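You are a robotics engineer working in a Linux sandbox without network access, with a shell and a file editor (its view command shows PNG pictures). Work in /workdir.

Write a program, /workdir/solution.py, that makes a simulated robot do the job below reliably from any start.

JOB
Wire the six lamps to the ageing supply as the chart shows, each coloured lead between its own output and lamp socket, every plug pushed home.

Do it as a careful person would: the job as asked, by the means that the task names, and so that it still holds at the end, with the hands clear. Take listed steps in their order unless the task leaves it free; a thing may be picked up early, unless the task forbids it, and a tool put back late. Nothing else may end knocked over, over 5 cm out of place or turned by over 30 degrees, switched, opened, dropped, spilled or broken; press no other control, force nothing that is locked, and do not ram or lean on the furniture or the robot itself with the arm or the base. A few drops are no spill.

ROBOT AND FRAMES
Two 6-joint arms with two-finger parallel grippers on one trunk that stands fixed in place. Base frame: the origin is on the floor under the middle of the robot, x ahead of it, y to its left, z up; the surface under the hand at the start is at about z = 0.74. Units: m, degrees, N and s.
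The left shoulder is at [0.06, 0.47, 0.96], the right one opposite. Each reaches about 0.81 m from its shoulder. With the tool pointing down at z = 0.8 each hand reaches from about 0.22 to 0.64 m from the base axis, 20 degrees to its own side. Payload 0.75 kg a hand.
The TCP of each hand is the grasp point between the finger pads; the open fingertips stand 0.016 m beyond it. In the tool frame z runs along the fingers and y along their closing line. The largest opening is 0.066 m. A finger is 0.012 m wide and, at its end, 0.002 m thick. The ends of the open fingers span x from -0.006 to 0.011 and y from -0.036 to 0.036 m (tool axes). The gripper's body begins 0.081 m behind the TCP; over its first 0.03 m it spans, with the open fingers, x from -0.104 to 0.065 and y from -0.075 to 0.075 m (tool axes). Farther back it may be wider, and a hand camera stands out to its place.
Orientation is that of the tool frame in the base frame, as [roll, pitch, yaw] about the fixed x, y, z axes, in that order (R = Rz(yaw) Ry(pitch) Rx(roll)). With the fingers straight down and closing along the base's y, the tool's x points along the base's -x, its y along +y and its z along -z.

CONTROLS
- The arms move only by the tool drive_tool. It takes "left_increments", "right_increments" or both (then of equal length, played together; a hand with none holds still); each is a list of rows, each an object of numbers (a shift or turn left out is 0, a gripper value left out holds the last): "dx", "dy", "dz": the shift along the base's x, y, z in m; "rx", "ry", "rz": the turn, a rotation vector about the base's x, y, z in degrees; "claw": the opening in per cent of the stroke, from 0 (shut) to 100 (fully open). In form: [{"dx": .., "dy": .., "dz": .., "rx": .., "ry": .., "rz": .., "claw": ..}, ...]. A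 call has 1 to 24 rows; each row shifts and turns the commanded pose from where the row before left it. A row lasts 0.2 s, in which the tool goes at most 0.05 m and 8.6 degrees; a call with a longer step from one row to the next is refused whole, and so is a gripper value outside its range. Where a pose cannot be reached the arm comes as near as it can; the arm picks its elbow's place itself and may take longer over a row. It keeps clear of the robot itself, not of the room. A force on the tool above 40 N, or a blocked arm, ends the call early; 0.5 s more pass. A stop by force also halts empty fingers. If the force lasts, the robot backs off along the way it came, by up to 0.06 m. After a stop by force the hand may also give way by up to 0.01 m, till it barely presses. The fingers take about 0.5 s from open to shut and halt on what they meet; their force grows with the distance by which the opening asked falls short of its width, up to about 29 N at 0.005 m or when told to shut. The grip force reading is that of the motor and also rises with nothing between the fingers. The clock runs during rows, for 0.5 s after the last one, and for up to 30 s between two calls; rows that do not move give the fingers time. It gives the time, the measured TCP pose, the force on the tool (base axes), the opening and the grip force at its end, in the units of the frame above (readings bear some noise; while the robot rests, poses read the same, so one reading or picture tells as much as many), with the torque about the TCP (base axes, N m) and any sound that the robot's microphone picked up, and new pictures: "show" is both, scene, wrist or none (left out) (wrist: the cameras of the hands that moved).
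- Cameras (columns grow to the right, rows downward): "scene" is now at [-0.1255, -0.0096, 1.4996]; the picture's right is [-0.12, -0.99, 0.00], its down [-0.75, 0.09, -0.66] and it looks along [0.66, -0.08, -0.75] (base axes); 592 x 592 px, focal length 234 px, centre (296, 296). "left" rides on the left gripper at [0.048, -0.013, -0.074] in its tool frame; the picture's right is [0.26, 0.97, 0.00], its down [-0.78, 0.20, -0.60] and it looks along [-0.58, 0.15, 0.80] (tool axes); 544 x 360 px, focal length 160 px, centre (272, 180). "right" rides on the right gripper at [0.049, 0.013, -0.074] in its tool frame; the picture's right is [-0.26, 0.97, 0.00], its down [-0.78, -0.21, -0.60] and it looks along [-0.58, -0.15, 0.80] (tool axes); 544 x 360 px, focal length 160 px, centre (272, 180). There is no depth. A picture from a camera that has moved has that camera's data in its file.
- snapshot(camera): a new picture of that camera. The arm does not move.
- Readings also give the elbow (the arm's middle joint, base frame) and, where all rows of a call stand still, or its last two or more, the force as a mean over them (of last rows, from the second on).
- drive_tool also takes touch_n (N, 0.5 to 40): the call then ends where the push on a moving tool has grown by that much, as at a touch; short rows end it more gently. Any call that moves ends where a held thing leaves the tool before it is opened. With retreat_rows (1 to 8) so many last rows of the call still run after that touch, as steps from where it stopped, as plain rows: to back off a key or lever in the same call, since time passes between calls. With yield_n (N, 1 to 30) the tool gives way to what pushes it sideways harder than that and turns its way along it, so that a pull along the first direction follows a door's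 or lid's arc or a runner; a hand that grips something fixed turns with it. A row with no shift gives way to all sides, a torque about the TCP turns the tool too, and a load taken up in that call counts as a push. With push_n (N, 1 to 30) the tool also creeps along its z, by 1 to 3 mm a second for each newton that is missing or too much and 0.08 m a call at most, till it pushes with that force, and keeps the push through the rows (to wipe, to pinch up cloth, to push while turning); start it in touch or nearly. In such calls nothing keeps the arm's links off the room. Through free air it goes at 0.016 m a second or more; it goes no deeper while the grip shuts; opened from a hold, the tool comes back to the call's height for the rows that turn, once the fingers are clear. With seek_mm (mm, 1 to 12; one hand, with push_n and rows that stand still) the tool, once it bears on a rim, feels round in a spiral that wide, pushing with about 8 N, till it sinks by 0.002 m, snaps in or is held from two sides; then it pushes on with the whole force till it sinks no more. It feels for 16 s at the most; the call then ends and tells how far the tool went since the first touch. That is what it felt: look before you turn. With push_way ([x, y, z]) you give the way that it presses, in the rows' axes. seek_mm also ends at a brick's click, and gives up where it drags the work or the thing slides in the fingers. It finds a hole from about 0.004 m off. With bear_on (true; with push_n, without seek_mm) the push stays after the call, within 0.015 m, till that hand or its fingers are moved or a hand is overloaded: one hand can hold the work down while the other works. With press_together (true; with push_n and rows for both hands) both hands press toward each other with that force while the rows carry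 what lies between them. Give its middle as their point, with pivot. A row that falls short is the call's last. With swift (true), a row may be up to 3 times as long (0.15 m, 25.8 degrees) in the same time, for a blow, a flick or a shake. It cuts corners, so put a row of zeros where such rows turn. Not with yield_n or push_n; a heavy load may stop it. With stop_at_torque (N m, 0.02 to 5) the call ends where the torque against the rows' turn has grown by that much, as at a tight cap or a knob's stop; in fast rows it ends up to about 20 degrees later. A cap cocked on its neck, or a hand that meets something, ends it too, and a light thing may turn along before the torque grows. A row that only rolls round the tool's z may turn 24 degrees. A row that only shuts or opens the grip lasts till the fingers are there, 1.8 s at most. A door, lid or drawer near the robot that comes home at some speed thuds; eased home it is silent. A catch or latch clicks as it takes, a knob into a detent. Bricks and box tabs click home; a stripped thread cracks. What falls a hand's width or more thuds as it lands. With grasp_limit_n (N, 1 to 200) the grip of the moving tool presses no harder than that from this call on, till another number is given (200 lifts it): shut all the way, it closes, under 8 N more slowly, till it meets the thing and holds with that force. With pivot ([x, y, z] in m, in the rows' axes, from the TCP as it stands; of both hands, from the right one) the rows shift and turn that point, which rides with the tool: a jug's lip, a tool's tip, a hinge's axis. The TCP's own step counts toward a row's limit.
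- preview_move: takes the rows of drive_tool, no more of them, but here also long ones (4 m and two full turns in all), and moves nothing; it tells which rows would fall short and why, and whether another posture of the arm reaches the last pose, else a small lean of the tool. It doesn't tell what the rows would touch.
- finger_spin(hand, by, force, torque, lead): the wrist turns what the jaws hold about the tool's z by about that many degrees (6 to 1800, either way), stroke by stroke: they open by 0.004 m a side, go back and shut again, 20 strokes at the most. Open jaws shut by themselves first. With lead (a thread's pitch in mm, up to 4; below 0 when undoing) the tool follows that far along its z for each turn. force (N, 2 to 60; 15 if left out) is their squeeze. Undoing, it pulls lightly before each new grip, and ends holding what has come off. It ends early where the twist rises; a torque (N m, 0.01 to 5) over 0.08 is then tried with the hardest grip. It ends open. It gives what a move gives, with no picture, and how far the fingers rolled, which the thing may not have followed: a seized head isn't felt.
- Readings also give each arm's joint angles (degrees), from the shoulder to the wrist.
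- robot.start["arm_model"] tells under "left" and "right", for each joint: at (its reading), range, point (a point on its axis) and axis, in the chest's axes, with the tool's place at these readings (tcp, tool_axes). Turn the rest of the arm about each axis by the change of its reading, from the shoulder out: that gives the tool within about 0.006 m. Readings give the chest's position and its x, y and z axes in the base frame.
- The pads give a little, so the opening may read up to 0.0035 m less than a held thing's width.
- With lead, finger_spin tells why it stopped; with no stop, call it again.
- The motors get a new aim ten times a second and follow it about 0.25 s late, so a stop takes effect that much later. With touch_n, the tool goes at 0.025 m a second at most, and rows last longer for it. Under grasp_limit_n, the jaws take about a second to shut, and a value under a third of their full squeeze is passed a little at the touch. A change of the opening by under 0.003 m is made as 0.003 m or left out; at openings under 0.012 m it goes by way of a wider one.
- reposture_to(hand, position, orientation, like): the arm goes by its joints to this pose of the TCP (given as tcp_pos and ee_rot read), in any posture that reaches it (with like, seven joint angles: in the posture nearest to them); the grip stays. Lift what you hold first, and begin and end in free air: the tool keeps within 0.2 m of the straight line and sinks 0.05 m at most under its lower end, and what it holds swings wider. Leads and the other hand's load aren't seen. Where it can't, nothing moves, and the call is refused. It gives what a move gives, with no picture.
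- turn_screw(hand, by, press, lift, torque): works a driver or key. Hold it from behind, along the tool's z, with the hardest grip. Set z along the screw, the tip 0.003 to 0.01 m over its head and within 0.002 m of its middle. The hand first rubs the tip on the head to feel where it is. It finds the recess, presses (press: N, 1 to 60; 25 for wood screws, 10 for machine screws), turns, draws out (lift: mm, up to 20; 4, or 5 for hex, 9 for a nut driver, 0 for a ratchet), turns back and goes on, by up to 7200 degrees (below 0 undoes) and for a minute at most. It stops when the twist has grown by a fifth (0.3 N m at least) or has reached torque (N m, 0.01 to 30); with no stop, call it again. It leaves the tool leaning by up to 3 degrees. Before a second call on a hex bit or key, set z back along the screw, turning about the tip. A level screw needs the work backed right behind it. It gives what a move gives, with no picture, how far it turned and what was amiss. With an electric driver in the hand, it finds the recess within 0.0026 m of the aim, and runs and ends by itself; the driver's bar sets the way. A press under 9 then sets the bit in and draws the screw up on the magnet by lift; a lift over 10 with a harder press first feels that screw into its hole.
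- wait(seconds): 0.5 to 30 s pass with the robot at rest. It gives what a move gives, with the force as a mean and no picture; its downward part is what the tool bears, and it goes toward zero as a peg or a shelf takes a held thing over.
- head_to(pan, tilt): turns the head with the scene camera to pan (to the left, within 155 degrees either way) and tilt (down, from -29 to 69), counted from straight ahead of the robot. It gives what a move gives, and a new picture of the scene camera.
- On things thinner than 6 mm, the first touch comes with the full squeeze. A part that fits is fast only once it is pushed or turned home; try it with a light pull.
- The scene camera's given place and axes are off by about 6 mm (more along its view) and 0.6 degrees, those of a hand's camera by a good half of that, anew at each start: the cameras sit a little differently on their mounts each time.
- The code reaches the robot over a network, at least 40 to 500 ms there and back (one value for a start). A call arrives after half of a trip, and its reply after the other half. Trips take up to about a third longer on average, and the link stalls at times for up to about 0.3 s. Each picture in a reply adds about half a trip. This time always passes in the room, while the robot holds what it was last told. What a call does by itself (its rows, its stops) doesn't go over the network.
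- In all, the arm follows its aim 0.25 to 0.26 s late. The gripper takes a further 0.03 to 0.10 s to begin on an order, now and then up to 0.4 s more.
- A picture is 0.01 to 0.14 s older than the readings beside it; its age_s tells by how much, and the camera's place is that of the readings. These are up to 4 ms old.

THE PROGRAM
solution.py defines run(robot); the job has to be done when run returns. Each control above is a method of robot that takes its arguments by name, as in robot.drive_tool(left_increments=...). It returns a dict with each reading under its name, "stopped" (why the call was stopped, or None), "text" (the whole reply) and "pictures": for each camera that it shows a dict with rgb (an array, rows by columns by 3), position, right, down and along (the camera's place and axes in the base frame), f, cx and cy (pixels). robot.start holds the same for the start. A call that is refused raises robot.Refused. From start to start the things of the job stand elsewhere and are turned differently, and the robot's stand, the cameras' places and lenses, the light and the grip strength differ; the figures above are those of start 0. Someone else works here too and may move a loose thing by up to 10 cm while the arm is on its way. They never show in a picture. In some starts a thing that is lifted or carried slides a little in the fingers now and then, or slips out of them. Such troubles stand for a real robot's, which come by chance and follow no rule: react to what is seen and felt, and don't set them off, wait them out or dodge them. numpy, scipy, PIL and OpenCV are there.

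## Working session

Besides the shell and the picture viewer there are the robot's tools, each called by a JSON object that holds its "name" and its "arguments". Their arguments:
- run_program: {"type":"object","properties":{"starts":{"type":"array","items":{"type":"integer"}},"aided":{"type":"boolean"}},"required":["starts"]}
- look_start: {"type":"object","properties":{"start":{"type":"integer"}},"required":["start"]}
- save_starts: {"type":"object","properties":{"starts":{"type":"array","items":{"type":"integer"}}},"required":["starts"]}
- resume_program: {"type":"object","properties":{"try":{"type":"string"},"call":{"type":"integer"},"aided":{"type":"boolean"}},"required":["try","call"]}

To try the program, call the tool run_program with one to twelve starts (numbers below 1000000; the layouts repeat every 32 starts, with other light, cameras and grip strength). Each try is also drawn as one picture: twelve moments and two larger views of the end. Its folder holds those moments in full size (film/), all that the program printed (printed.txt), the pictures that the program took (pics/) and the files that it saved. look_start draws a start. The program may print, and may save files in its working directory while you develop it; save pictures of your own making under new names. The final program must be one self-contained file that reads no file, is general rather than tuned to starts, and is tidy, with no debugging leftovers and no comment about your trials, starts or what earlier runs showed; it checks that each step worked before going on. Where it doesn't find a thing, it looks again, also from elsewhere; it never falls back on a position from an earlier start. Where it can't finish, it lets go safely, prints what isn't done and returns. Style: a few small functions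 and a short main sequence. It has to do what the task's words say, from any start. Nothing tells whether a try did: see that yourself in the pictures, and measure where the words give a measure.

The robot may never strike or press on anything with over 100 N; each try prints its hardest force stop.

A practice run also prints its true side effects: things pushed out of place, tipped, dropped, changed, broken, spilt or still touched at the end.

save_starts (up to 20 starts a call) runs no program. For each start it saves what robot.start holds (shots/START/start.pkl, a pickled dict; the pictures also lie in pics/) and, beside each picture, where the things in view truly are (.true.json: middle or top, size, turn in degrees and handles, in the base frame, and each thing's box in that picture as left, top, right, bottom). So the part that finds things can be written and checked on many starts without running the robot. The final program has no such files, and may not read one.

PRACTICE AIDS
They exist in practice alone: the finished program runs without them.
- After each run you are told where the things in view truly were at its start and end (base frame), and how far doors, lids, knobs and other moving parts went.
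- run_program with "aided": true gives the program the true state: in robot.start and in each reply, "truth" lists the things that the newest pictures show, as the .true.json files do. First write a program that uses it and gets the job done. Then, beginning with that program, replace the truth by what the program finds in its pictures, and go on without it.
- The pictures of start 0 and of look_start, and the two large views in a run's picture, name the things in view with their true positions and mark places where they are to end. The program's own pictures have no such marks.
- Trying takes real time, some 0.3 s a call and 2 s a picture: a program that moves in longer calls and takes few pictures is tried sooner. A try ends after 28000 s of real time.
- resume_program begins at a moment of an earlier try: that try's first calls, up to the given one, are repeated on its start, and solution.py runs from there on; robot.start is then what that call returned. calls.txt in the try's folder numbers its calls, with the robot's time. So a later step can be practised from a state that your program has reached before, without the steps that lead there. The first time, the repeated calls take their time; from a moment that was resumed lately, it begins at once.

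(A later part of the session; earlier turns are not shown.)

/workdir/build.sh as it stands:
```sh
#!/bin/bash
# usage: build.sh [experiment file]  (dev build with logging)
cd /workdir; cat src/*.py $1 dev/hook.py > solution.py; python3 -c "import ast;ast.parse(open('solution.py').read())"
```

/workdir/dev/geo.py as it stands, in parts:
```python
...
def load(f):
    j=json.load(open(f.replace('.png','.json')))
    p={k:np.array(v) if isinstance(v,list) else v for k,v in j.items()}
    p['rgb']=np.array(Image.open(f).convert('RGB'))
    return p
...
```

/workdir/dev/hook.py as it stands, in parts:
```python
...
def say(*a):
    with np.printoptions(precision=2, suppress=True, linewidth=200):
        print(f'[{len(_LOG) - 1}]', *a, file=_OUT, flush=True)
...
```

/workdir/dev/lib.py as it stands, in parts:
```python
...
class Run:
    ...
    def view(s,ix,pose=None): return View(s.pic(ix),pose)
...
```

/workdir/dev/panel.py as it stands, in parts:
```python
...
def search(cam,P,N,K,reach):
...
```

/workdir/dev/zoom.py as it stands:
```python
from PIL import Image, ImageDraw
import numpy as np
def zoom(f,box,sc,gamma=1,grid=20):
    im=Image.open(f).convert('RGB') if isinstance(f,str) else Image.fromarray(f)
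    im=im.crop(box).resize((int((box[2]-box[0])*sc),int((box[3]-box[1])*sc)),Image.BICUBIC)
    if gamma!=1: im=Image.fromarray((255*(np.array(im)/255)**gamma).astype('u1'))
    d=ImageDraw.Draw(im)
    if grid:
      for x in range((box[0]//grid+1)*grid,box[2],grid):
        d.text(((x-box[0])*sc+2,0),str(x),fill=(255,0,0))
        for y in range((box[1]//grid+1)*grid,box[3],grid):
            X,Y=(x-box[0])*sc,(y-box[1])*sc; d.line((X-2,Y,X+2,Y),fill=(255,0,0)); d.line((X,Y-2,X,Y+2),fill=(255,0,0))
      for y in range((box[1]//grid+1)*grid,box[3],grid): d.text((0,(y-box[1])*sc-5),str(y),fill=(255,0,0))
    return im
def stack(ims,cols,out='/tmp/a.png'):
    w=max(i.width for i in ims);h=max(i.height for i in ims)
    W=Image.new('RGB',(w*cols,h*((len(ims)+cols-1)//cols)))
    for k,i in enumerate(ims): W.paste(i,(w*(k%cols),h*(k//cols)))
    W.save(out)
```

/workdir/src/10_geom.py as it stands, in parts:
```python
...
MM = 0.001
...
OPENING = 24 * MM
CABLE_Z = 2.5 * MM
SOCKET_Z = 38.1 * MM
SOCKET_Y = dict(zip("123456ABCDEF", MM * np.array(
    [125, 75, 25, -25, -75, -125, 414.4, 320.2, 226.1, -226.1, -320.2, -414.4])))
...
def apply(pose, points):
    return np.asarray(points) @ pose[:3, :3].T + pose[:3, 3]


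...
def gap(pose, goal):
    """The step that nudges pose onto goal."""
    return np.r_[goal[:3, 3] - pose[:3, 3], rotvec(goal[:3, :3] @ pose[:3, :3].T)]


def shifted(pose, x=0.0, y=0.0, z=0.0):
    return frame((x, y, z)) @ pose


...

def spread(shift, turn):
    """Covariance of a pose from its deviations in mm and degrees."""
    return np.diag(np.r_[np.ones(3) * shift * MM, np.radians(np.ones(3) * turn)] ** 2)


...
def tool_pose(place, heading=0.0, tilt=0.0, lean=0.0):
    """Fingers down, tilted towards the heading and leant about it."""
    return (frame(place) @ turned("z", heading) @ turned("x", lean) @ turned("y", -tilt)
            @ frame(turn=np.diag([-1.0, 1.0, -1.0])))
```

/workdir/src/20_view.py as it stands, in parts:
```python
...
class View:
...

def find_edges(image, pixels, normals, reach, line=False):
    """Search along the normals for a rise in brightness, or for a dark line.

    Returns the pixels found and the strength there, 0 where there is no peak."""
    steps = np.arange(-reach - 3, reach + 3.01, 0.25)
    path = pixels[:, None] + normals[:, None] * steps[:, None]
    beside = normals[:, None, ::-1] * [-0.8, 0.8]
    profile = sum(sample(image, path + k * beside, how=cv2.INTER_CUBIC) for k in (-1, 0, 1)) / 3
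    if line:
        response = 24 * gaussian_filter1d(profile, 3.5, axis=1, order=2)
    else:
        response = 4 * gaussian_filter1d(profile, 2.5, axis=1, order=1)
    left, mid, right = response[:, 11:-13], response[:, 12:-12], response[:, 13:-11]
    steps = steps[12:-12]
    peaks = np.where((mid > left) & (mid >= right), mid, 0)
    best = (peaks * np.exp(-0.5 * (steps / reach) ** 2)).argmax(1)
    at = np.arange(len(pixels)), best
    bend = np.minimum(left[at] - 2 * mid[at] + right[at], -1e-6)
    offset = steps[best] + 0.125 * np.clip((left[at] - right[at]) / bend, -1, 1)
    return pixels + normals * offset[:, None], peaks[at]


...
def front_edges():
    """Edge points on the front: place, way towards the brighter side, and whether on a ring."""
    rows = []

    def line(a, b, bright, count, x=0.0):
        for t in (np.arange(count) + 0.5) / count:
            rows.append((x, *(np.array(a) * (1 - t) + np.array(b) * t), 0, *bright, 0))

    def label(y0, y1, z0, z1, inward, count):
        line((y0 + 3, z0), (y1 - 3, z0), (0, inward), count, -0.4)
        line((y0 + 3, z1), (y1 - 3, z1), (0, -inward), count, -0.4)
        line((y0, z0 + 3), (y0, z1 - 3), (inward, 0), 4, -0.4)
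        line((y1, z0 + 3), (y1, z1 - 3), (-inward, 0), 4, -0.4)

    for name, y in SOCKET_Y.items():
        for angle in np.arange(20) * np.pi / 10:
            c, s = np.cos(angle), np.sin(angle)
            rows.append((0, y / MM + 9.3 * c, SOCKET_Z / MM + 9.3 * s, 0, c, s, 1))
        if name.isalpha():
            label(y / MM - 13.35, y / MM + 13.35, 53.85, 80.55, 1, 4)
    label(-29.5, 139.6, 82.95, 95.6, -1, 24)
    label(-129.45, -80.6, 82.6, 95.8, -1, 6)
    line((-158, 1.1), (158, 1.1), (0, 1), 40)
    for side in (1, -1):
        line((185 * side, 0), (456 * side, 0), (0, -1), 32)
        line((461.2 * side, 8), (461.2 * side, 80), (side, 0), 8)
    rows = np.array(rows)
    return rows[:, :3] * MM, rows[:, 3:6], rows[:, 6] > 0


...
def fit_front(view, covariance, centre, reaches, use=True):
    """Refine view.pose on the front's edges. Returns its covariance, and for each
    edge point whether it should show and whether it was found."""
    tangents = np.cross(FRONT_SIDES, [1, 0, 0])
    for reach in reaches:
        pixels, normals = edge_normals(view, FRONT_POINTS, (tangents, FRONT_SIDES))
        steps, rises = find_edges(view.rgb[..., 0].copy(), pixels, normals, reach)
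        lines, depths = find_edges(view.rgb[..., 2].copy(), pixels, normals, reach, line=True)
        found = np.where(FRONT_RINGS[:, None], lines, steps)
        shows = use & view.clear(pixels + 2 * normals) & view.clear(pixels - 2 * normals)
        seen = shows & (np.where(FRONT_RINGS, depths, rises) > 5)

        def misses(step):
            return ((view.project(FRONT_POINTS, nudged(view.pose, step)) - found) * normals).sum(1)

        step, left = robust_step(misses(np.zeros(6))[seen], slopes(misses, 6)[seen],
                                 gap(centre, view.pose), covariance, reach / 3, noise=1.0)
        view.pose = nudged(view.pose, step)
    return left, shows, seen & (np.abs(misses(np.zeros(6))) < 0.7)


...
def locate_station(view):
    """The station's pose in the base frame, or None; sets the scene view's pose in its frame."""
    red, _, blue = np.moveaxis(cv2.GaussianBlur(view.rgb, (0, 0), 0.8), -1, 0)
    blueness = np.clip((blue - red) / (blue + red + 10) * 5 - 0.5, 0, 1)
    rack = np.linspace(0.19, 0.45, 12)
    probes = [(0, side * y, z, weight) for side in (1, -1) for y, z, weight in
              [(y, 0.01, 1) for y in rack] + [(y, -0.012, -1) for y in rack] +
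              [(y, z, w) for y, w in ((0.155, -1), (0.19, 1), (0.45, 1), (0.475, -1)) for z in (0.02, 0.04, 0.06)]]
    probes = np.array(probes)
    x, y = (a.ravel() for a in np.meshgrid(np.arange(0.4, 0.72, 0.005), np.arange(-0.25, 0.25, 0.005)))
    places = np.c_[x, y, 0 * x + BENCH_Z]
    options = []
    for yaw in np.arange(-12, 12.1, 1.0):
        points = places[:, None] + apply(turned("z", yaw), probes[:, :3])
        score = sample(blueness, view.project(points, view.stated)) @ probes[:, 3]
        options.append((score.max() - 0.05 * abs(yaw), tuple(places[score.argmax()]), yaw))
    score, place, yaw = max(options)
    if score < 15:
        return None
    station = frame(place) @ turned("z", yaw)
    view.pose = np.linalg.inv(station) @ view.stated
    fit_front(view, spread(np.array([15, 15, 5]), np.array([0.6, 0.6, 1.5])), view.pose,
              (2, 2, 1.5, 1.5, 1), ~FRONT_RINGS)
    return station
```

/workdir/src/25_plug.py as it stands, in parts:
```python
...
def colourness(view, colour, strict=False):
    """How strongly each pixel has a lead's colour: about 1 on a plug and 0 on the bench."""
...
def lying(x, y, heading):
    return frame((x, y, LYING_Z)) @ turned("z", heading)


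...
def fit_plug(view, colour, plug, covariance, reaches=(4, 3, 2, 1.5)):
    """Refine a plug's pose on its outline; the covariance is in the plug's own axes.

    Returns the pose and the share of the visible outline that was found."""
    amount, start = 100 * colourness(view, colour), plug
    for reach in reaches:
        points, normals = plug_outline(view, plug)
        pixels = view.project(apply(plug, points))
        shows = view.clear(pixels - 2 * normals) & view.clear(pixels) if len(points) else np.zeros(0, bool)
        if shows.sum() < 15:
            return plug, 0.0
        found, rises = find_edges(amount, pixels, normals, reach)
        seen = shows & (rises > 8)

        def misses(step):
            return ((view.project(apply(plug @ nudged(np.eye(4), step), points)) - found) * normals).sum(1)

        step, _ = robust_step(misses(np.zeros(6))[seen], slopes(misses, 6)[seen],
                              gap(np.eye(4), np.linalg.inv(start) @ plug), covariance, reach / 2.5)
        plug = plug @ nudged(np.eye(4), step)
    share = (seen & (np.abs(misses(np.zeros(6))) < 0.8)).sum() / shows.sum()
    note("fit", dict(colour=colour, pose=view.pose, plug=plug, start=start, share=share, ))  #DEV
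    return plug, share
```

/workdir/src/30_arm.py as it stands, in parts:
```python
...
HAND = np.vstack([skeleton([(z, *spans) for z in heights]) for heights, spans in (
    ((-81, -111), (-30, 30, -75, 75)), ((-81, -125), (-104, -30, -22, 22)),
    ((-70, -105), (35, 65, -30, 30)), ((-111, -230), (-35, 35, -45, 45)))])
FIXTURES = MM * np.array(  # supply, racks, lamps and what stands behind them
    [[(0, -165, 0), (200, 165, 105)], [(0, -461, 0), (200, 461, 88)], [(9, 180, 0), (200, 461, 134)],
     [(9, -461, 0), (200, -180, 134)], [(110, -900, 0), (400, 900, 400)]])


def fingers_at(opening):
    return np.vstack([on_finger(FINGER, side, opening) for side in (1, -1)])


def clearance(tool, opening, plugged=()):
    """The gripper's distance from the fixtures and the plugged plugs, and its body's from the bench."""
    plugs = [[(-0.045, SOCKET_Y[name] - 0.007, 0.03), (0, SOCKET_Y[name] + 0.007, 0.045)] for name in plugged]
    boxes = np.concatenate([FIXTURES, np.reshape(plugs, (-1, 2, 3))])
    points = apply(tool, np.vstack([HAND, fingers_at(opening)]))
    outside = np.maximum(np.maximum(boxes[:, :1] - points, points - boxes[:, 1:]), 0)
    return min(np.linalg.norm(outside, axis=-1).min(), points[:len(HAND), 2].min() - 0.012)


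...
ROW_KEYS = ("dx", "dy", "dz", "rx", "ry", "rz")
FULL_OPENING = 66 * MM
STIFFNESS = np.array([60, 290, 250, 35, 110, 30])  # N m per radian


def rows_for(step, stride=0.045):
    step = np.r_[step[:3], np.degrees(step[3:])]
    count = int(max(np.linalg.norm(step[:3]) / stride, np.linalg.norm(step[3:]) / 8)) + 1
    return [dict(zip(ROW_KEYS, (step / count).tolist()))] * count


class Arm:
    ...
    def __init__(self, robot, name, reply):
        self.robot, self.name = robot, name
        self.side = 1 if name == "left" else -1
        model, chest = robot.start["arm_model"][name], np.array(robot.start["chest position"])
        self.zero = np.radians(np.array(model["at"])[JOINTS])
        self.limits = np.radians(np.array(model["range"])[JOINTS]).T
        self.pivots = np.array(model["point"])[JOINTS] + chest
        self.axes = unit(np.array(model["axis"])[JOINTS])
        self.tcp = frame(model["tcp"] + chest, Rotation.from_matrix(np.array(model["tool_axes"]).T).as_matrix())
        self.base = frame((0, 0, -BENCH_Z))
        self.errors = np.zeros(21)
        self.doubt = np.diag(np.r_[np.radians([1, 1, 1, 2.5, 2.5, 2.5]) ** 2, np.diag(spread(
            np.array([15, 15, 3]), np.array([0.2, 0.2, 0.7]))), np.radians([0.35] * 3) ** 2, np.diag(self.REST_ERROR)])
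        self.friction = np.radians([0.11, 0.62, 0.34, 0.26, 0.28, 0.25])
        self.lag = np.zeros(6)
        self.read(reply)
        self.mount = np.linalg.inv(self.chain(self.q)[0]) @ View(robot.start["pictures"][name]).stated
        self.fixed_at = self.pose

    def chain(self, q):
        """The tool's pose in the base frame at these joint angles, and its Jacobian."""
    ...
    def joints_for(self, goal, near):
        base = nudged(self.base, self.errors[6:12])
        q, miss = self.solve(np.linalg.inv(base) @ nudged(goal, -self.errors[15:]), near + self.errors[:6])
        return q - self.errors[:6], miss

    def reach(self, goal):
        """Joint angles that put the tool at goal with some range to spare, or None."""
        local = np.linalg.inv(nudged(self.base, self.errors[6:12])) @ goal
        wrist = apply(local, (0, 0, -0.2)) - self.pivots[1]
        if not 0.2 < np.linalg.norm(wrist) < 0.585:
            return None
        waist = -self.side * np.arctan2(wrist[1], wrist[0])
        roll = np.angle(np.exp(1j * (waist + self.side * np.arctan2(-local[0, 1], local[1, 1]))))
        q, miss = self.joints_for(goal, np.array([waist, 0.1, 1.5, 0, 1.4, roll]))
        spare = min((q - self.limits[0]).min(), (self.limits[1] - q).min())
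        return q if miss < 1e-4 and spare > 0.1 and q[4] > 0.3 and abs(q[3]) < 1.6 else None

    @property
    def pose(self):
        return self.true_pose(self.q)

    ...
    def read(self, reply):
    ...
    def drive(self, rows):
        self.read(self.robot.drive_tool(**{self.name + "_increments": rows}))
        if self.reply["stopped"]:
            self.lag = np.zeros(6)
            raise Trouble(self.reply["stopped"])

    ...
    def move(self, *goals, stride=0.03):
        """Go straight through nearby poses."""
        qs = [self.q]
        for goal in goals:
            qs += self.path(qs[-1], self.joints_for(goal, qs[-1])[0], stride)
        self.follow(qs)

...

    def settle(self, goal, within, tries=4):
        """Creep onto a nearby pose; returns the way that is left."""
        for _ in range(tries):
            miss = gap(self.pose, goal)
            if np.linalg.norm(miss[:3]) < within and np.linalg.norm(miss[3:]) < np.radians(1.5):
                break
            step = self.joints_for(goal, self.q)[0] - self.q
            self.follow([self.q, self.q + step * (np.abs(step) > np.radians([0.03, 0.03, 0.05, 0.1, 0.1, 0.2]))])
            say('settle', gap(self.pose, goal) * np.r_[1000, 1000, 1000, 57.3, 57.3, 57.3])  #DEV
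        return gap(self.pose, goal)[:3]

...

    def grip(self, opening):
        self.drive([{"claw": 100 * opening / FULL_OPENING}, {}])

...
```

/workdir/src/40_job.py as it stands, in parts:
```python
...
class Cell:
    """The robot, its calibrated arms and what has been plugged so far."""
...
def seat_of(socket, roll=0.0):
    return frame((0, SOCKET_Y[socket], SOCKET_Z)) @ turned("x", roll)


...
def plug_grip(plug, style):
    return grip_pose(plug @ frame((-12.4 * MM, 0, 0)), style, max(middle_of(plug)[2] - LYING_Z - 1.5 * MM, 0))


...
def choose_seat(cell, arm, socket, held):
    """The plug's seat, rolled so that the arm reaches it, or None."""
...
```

View /tmp/a.png

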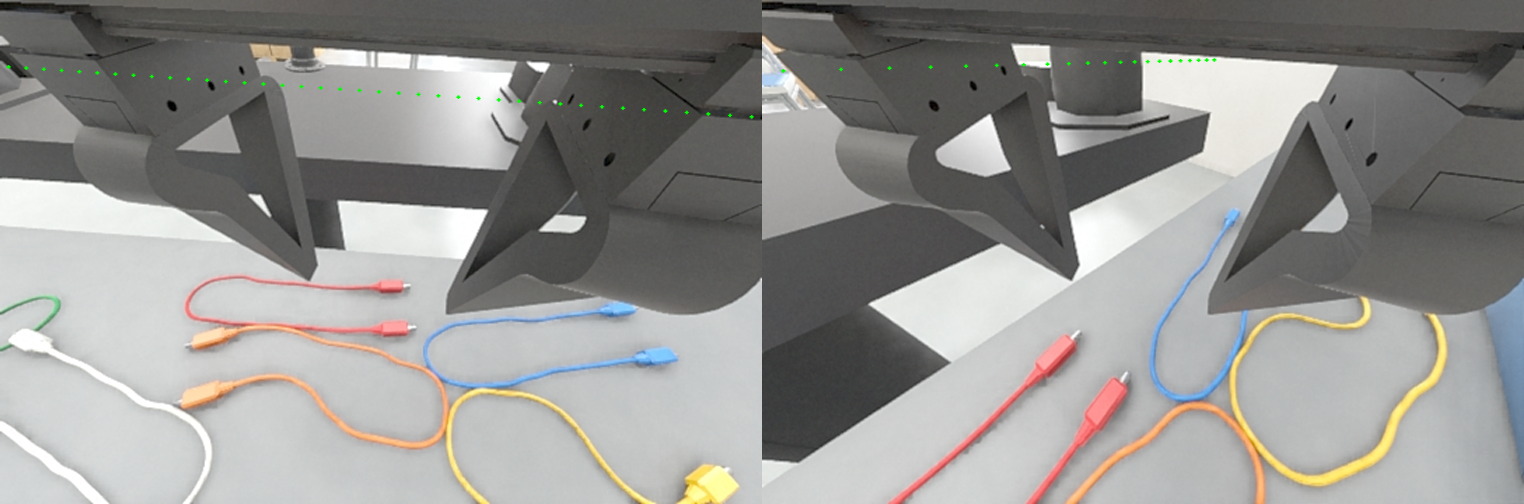

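```bash
cd /workdir/dev; python3 - <<'E'
from lib import *
R=Run(16)
V=[R.view(ix,d['pose']) for k,ix,d in R.notes if k=='deck']
# picked pixels in the rotated, 1.4x pictures
def ray(v,u,w):
    p=np.array([544-u/1.4,360-w/1.4]); d=v.pose[:3,:3]@np.r_[(p-v.centre)/v.focal,1]; return v.pose[:3,3],d
for name,obs in (('top',[(0,0,138),(0,400,162),(0,520,170),(1,0,238),(1,448,113)]),('bottom',[(0,0,178),(0,400,202),(1,0,375),(1,443,151)])):
    A=[];b=[]
    for k,u,w in obs:
        o,d=ray(V[k],u,w); n=np.array([d[2],-d[0]]); n/=np.linalg.norm(n); A.append(n); b.append(n@o[[0,2]])
    print(name,np.linalg.lstsq(np.array(A),np.array(b),rcond=None)[0].round(3).tolist(),[v.pose[:3,3] for v in V])
R=Run(13); v=R.view(('scene',2)); print(v.stated[:3,3])
col=v.rgb[300:450,296].mean(1); k=np.argmin(np.diff(col)[30:])+331
d=v.stated[:3,:3]@np.r_[0,(k-296)/v.focal,1]; o=v.stated[:3,3]
for z in (.74,.78,.8,.82,.84): print(z,(o+d*(z-o[2])/d[2])[0].round(3))
E
```

```text
top [0.184, 0.842] [array([0.42, 0.2 , 0.98]), array([0.38, 0.2 , 0.91])]
bottom [0.243, 0.825] [array([0.42, 0.2 , 0.98]), array([0.38, 0.2 , 0.91])]
[-0.13 -0.    1.5 ]
0.74 0.226
0.78 0.207
0.8 0.198
0.82 0.189
0.84 0.179
```

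```bash
cd /workdir && cat > exp/e8.py <<'E'

def run(robot):
    import re
    cell = Cell(robot)
    arm = cell.arms[0]
    cell.arms[1].move(tool_pose((0.36, -0.5, 0.26)))
    arm.move(tool_pose((0.33, 0.12, 0.25)))
    arm.grip(0)
    def probe(start, heading, step):
        g = gap(arm.chain(arm.q)[0], tool_pose(start, heading))
        rows = [dict(zip(ROW_KEYS, np.r_[g[:3], np.degrees(g[3:])].tolist()))] + [dict(zip(ROW_KEYS, step))] * 23
        t = robot.preview_move(left_increments=rows)["text"]
        m = re.search(r"\(row (\d+): ([^;]*)", t)
        say(start, heading, (np.array(start) + (int(m.group(1)) - 1) * np.array(step)).round(3).tolist() if m else None, m.group(2) if m else t[:80])
    for x in (0.08, 0.12):
        probe((x, 0.1, 0.92), 0, (0, 0, -0.005))
    for z in (0.84, 0.82, 0.80, 0.78, 0.76, 0.74, 0.70):
        for h in (0, 90):
            probe((0.28, 0.12, z), h, (-0.006, 0, 0))
E
./build.sh exp/e8.py
```

```text
(no output)
```

{"name": "run_program", "arguments": {"starts": [4], "aided": true}}

```text
start 4: the program ran to its end; ended at 9 s after 19 calls; force stops 0; side effects: none; picture: runs/017_start4/film.png
truly, at the start (base frame, m): red lead middle [0.326, 0.095, 0.743]; red plug middle [0.296, 0.229, 0.746], turned -81.0 degrees; red plug middle [0.346, 0.235, 0.746], turned -22.0 degrees; yellow lead middle [0.453, 0.364, 0.743]; yellow plug middle [0.441, 0.475, 0.746], turned -120.0 degrees; yellow plug middle [0.487, 0.495, 0.746], turned -100.0 degrees; green lead middle [0.416, -0.208, 0.743]; green plug middle [0.423, -0.31, 0.746], turned -56.0 degrees; green plug middle [0.468, -0.331, 0.746], turned 157.0 degrees; blue lead middle [0.352, 0.358, 0.743]; blue plug middle [0.303, 0.487,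 0.746], turned -21.0 degrees; blue plug middle [0.352, 0.496, 0.746], turned -131.0 degrees; white lead middle [0.446, -0.002, 0.743]; white plug middle [0.385, -0.127, 0.747], turned 75.0 degrees; white plug middle [0.434, -0.14, 0.746], turned -107.0 degrees; orange lead middle [0.393, 0.183, 0.743]
truly, at the end (base frame, m): red lead middle [0.326, 0.095, 0.743]; red plug middle [0.296, 0.229, 0.746], turned -81.0 degrees; red plug middle [0.346, 0.235, 0.746], turned -22.0 degrees; yellow lead middle [0.453, 0.364, 0.743]; yellow plug middle [0.441, 0.475, 0.746], turned -120.0 degrees; yellow plug middle [0.487, 0.495, 0.746], turned -100.0 degrees; green lead middle [0.416, -0.208, 0.743]; green plug middle [0.423, -0.31, 0.746], turned -56.0 degrees; green plug middle [0.468, -0.331, 0.746], turned 157.0 degrees; blue lead middle [0.352, 0.358, 0.743]; blue plug middle [0.303, 0.487, 0.746], turned -21.0 degrees; blue plug middle [0.352, 0.496, 0.746], turned -131.0 degrees; white lead middle [0.446, -0.002, 0.743]; white plug middle [0.385, -0.127, 0.747], turned 75.0 degrees; white plug middle [0.434, -0.14, 0.746], turned -107.0 degrees; orange lead middle [0.393, 0.183, 0.743]
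```

```bash
cd /workdir && cat runs/017*/dev.txt; python3 - <<'E'
import json,glob
import numpy as np
xs=[]
for n in range(32):
    import pickle
    for f in glob.glob(f'/workdir/shots/{n}/pics/*scene*.true.json'):
        d=json.load(open(f)); d=d if isinstance(d,list) else d.get('things',d)
        xs+= [(round(t['centre'][0],3),round(t['centre'][1],2),n) for t in d if 'plug' in t['name']]
print(sorted(xs)[:16])
E
```

```text
[4] (0.08, 0.1, 0.92) 0 [0.08, 0.1, 0.84] the arm would meet the robot's body
[5] (0.12, 0.1, 0.92) 0 [0.12, 0.1, 0.84] the arm would meet the robot's body
[6] (0.28, 0.12, 0.84) 0 [0.178, 0.12, 0.84] the arm would meet the robot's body
[7] (0.28, 0.12, 0.84) 90 [0.172, 0.12, 0.84] the arm would meet the robot's body
[8] (0.28, 0.12, 0.82) 0 [0.184, 0.12, 0.82] the arm would meet the robot's body
[9] (0.28, 0.12, 0.82) 90 [0.184, 0.12, 0.82] the arm would meet the robot's body
[10] (0.28, 0.12, 0.8) 0 [0.19, 0.12, 0.8] the arm would meet the robot's body
[11] (0.28, 0.12, 0.8) 90 [0.19, 0.12, 0.8] the arm would meet the robot's body
[12] (0.28, 0.12, 0.78) 0 [0.196, 0.12, 0.78] the arm would meet the robot's body
[13] (0.28, 0.12, 0.78) 90 [0.196, 0.12, 0.78] the arm would meet the robot's body
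[14] (0.28, 0.12, 0.76) 0 [0.226, 0.12, 0.76] the arm would meet the robot's body
[15] (0.28, 0.12, 0.76) 90 [0.196, 0.12, 0.76] the arm would meet the robot's body
[16] (0.28, 0.12, 0.74) 0 [0.238, 0.12, 0.74] the arm would meet the robot's body
[17] (0.28, 0.12, 0.74) 90 [0.25, 0.12, 0.74] the arm would meet the robot's body
[18] (0.28, 0.12, 0.7) 0 [0.238, 0.12, 0.7] the arm would meet the robot's body
[19] (0.28, 0.12, 0.7) 90 [0.25, 0.12, 0.7] the arm would meet the robot's body
[(0.215, -0.03, 14), (0.223, 0.07, 28), (0.224, 0.28, 16), (0.227, -0.35, 23), (0.231, 0.05, 29), (0.234, 0.14, 26), (0.235, 0.05, 11), (0.235, 0.34, 1), (0.238, 0.06, 6), (0.239, 0.06, 16), (0.241, 0.37, 27), (0.241, 0.43, 10), (0.245, 0.11, 24), (0.246, 0.1, 8), (0.246, 0.12, 10), (0.246, 0.43, 9)]
```

```bash
cd /workdir
cp -r src src_v1 && python3 - <<'E'
import re
def sub(f,a,b,n=1):
    s=open(f).read(); assert s.count(a)>=1,(f,a); open(f,'w').write(s.replace(a,b) if n==0 else s.replace(a,b,n))
g='src/10_geom.py'
sub(g,'SOCKET_Z = 38.1 * MM','SOCKET_Z = 40 * MM')
sub(g,'''def spread(shift, turn):
    """Covariance of a pose from its deviations in mm and degrees."""
    return np.diag(np.r_[np.ones(3) * shift * MM, np.radians(np.ones(3) * turn)] ** 2)
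''','''def spread(shift, turn, about=np.eye(4)):
    """Covariance of a pose from its deviations in mm and degrees along the axes of about."""
    carry = np.kron(np.eye(2), about[:3, :3])
    carry[:3, 3:] = np.cross(about[:3, 3], about[:3, :3].T).T
    return carry @ np.diag(np.r_[np.ones(3) * shift * MM, np.radians(np.ones(3) * turn)] ** 2) @ carry.T
''')
v='src/20_view.py'
sub(v,'53.85, 80.55','55.75, 82.45')
sub(v,'82.95, 95.6','84.85, 97.5')
sub(v,'82.6, 95.8','84.5, 97.7')
sub(v,'(-158, 1.1), (158, 1.1)','(-158, 3), (158, 3)')
sub(v,'(185 * side, 0), (456 * side, 0)','(185 * side, 1.9), (456 * side, 1.9)')
sub(v,'(461.2 * side, 8), (461.2 * side, 80)','(461.2 * side, 10), (461.2 * side, 82)')
sub(v,'''def find_edges(image, pixels, normals, reach, line=False):
    """Search along the normals for a rise in brightness, or for a dark line.
''','''def find_edges(image, pixels, normals, reach, kind="rise"):
    """Search along the normals for a "rise" in brightness, for any "change", or for a dark "line".
''')
sub(v,'''    if line:
        response = 24''','''    if kind == "line":
        response = 24''')
sub(v,'''order=1)
    left, mid''','''order=1)
    if kind == "change":
        response = np.abs(response)
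    left, mid''')
sub(v,'reach, line=True)','reach, "line")')
sub(v,'spread(np.array([15, 15, 5]), np.array([0.6, 0.6, 1.5]))','spread((15, 15, 5), (0.6, 0.6, 1.5))')
sub(g,'np.ones(3) * shift * MM, np.radians(np.ones(3) * turn)','np.ones(3) * shift * MM, np.radians(np.ones(3) * turn)')
p='src/25_plug.py'
sub(p,'''    amount, start = 100 * colourness(view, colour), plug
''','''    amount, start = 100 * colourness(view, colour), plug
    kind = "change" if colour == "white" and plug[2, 3] > 0.02 else "rise"
''')
sub(p,'find_edges(amount, pixels, normals, reach)','find_edges(amount, pixels, normals, reach, kind)')
a='src/30_arm.py'
sub(a,'''[[(0, -165, 0), (200, 165, 105)], [(0, -461, 0), (200, 461, 88)], [(9, 180, 0), (200, 461, 134)],
     [(9, -461, 0), (200, -180, 134)], [(110, -900, 0), (400, 900, 400)]])
''','''[[(0, -165, 0), (200, 165, 107)], [(0, -461, 0), (200, 461, 90)], [(9, 180, 0), (200, 461, 136)],
     [(9, -461, 0), (200, -180, 136)], [(110, -900, 0), (400, 900, 400)]])
DECK_EDGE = (0.18, 0.826)  # x and z of the robot's own deck, in the base frame
''')
sub(a,'(0.045, SOCKET','(0.045, SOCKET') if False else None
sub(a,'[[(-0.045, SOCKET_Y[name] - 0.007, 0.03), (0, SOCKET_Y[name] + 0.007, 0.045)]','[[(-0.045, SOCKET_Y[name] - 0.007, 0.032), (0, SOCKET_Y[name] + 0.007, 0.047)]')
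sub(a,'''np.diag(spread(
            np.array([15, 15, 3]), np.array([0.2, 0.2, 0.7]))),''','''np.diag(spread(
            (15, 15, 3), (0.2, 0.2, 0.7))),''')
sub(a,'''        self.friction = np.radians([0.11, 0.62, 0.34, 0.26, 0.28, 0.25])
''','')
sub(a,'self.friction','FRICTION',0)
sub(a,'''STIFFNESS = np.array([60, 290, 250, 35, 110, 30])  # N m per radian
''','''STIFFNESS = np.array([60, 290, 250, 35, 110, 30])  # N m per radian
FRICTION = np.radians([0.11, 0.62, 0.34, 0.26, 0.28, 0.25])  # by how much a joint trails its aim
''')
sub(a,'''        return q if miss < 1e-4 and spare > 0.1 and q[4] > 0.3 and abs(q[3]) < 1.6 else None
''','''        if miss > 1e-4 or spare < 0.1 or q[4] < 0.3 or abs(q[3]) > 1.6:
            return None
        hand = np.vstack([apply(pose, np.vstack([HAND, fingers_at(OPENING)])) for pose in (local, self.chain(q)[0])])
        return q if (hand[:, ::2] > DECK_EDGE).any(1).all() else None
''')
s=open(a).read()
i=s.index('    def settle(self'); j=s.index('    def grip(self')
s=s[:i]+'''    def nudge(self, step, force=0.0, point=np.zeros(3)):
        """Shift the aim by a small step, and on till the soft joints push a tool point along x with more force."""
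        lever = np.cross(self.pose[:3, :3] @ point, [1, 0, 0])
        load = np.kron(np.eye(2), self.base[:3, :3].T) @ np.r_[1, 0, 0, lever] * force
        pose, jacobian = self.chain(self.q)
        aim = self.joints_for(shifted(self.pose, *step), self.q)[0] + jacobian.T @ load / STIFFNESS
        self.drive(rows_for(gap(pose, self.chain(aim)[0]), 0.015))
        self.lag = np.clip(self.lag + aim - self.q, -FRICTION, FRICTION)

    def creep(self, goal, axis, count, point=np.zeros(3)):
        """Bring a tool point to goal in even steps along an axis, halving the sideways error at each."""
        for left in range(count, 0, -1):
            self.nudge((goal - apply(self.pose, point)) * np.where(np.arange(3) == axis, 1 / left, 0.55))
            say('creep', (apply(self.pose, point) - goal) * 1000)  #DEV
        return goal - apply(self.pose, point)

'''+s[j:]
open(a,'w').write(s)
E
cd dev && cat > t18.py <<'E'
from lib import *
ST=pickle.load(open('stations.pkl','rb'))
class R: pass
for so in '1ABC':
    print(so,[(t,round(clearance(seat_of(so)@np.linalg.inv(np.linalg.inv(plug_grip(lying(0,0,0),(0,t,0)))@lying(0,0,0)),OPENING)*1000,1)) for t in (5,10,15,20,25,30,35,40,45)])
for n in (1,4,13,2,0):
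    r=R(); r.start=pickle.load(open(f'/workdir/shots/{n}/start.pkl','rb'))
    c=Cell(r)
    for a in c.arms: a.base=np.linalg.inv(ST[n][0])
    for t in (22,30,38):
        held=np.linalg.inv(plug_grip(lying(0,0,0),(0,t,0)))@lying(0,0,0)
        print(n,ST[n][0][:2,3],t,' '.join(so+':'+'/'.join('-' if (s:=choose_seat(c,a,so,held)) is None else f'{np.degrees(np.arcsin(s[2,1])):.0f}' for a in c.arms) for so in 'ABC123456DEF'))
E
python3 t18.py
```

```text
1 [(5, np.float64(0.0)), (10, np.float64(0.0)), (15, np.float64(0.0)), (20, np.float64(5.0)), (25, np.float64(9.5)), (30, np.float64(9.6)), (35, np.float64(9.9)), (40, np.float64(10.3)), (45, np.float64(10.8))]
A [(5, np.float64(0.0)), (10, np.float64(0.0)), (15, np.float64(1.6)), (20, np.float64(6.3)), (25, np.float64(9.5)), (30, np.float64(9.6)), (35, np.float64(9.9)), (40, np.float64(10.3)), (45, np.float64(10.8))]
B [(5, np.float64(0.0)), (10, np.float64(0.0)), (15, np.float64(1.6)), (20, np.float64(6.3)), (25, np.float64(9.5)), (30, np.float64(9.6)), (35, np.float64(9.9)), (40, np.float64(10.3)), (45, np.float64(10.8))]
C [(5, np.float64(0.0)), (10, np.float64(0.0)), (15, np.float64(1.6)), (20, np.float64(6.3)), (25, np.float64(9.5)), (30, np.float64(9.6)), (35, np.float64(9.9)), (40, np.float64(10.3)), (45, np.float64(10.8))]
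1 [0.5 0. ] 22 A:10/- B:0/- C:0/- 1:0/- 2:0/30 3:0/10 4:-10/0 5:-30/0 6:-/0 D:-/0 E:-/0 F:-/-10
1 [0.5 0. ] 30 A:20/- B:10/- C:0/- 1:0/- 2:0/20 3:0/10 4:-10/0 5:-20/0 6:-/0 D:-/0 E:-/-10 F:-/-20
1 [0.5 0. ] 38 A:-/- B:10/- C:0/- 1:0/- 2:0/20 3:0/0 4:0/0 5:-20/0 6:-/0 D:-/0 E:-/-10 F:-/-
4 [0.53 0.14] 22 A:0/- B:0/- C:0/- 1:0/- 2:0/- 3:0/- 4:0/- 5:0/30 6:-10/- D:-/0 E:-/0 F:-/0
4 [0.53 0.14] 30 A:-10/- B:20/- C:10/- 1:0/- 2:0/- 3:0/- 4:0/- 5:0/30 6:0/10 D:-/0 E:-/0 F:-/0
4 [0.53 0.14] 38 A:-30/- B:-/- C:20/- 1:0/- 2:0/- 3:0/- 4:0/- 5:0/20 6:0/0 D:-/0 E:-/0 F:-/0
13 [ 0.54 -0.09] 22 A:0/- B:0/- C:0/- 1:-10/20 2:-20/10 3:-/0 4:-/0 5:-/0 6:-/0 D:-/0 E:-/0 F:-/0
13 [ 0.54 -0.09] 30 A:10/- B:0/- C:0/- 1:0/20 2:-10/0 3:-30/0 4:-/0 5:-/0 6:-/0 D:-/-10 E:-/-10 F:-/10
13 [ 0.54 -0.09] 38 A:10/- B:0/- C:0/- 1:0/10 2:-10/0 3:-30/0 4:-/0 5:-/0 6:-/0 D:-/-10 E:-/-30 F:-/30
2 [0.56 0.04] 22 A:0/- B:0/- C:0/- 1:0/- 2:0/- 3:0/- 4:-20/20 5:-30/10 6:-/0 D:-/0 E:-/0 F:-/0
2 [0.56 0.04] 30 A:20/- B:10/- C:0/- 1:0/- 2:0/- 3:0/- 4:-10/20 5:-20/0 6:-/0 D:-/0 E:-/0 F:-/-10
2 [0.56 0.04] 38 A:-/- B:10/- C:0/- 1:0/- 2:0/- 3:0/30 4:0/10 5:-20/0 6:-/0 D:-/0 E:-/-10 F:-/-10
0 [ 0.55 -0.03] 22 A:0/- B:0/- C:0/- 1:0/- 2:-10/30 3:-20/10 4:-/0 5:-/0 6:-/0 D:-/0 E:-/0 F:-/0
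0 [ 0.55 -0.03] 30 A:10/- B:0/- C:0/- 1:0/- 2:0/20 3:-10/10 4:-30/0 5:-/0 6:-/0 D:-/0 E:-/-10 F:-/20
0 [ 0.55 -0.03] 38 A:10/- B:0/- C:0/- 1:0/- 2:0/20 3:-10/0 4:-30/0 5:-/0 6:-/0 D:-/0 E:-/-10 F:-/-
```

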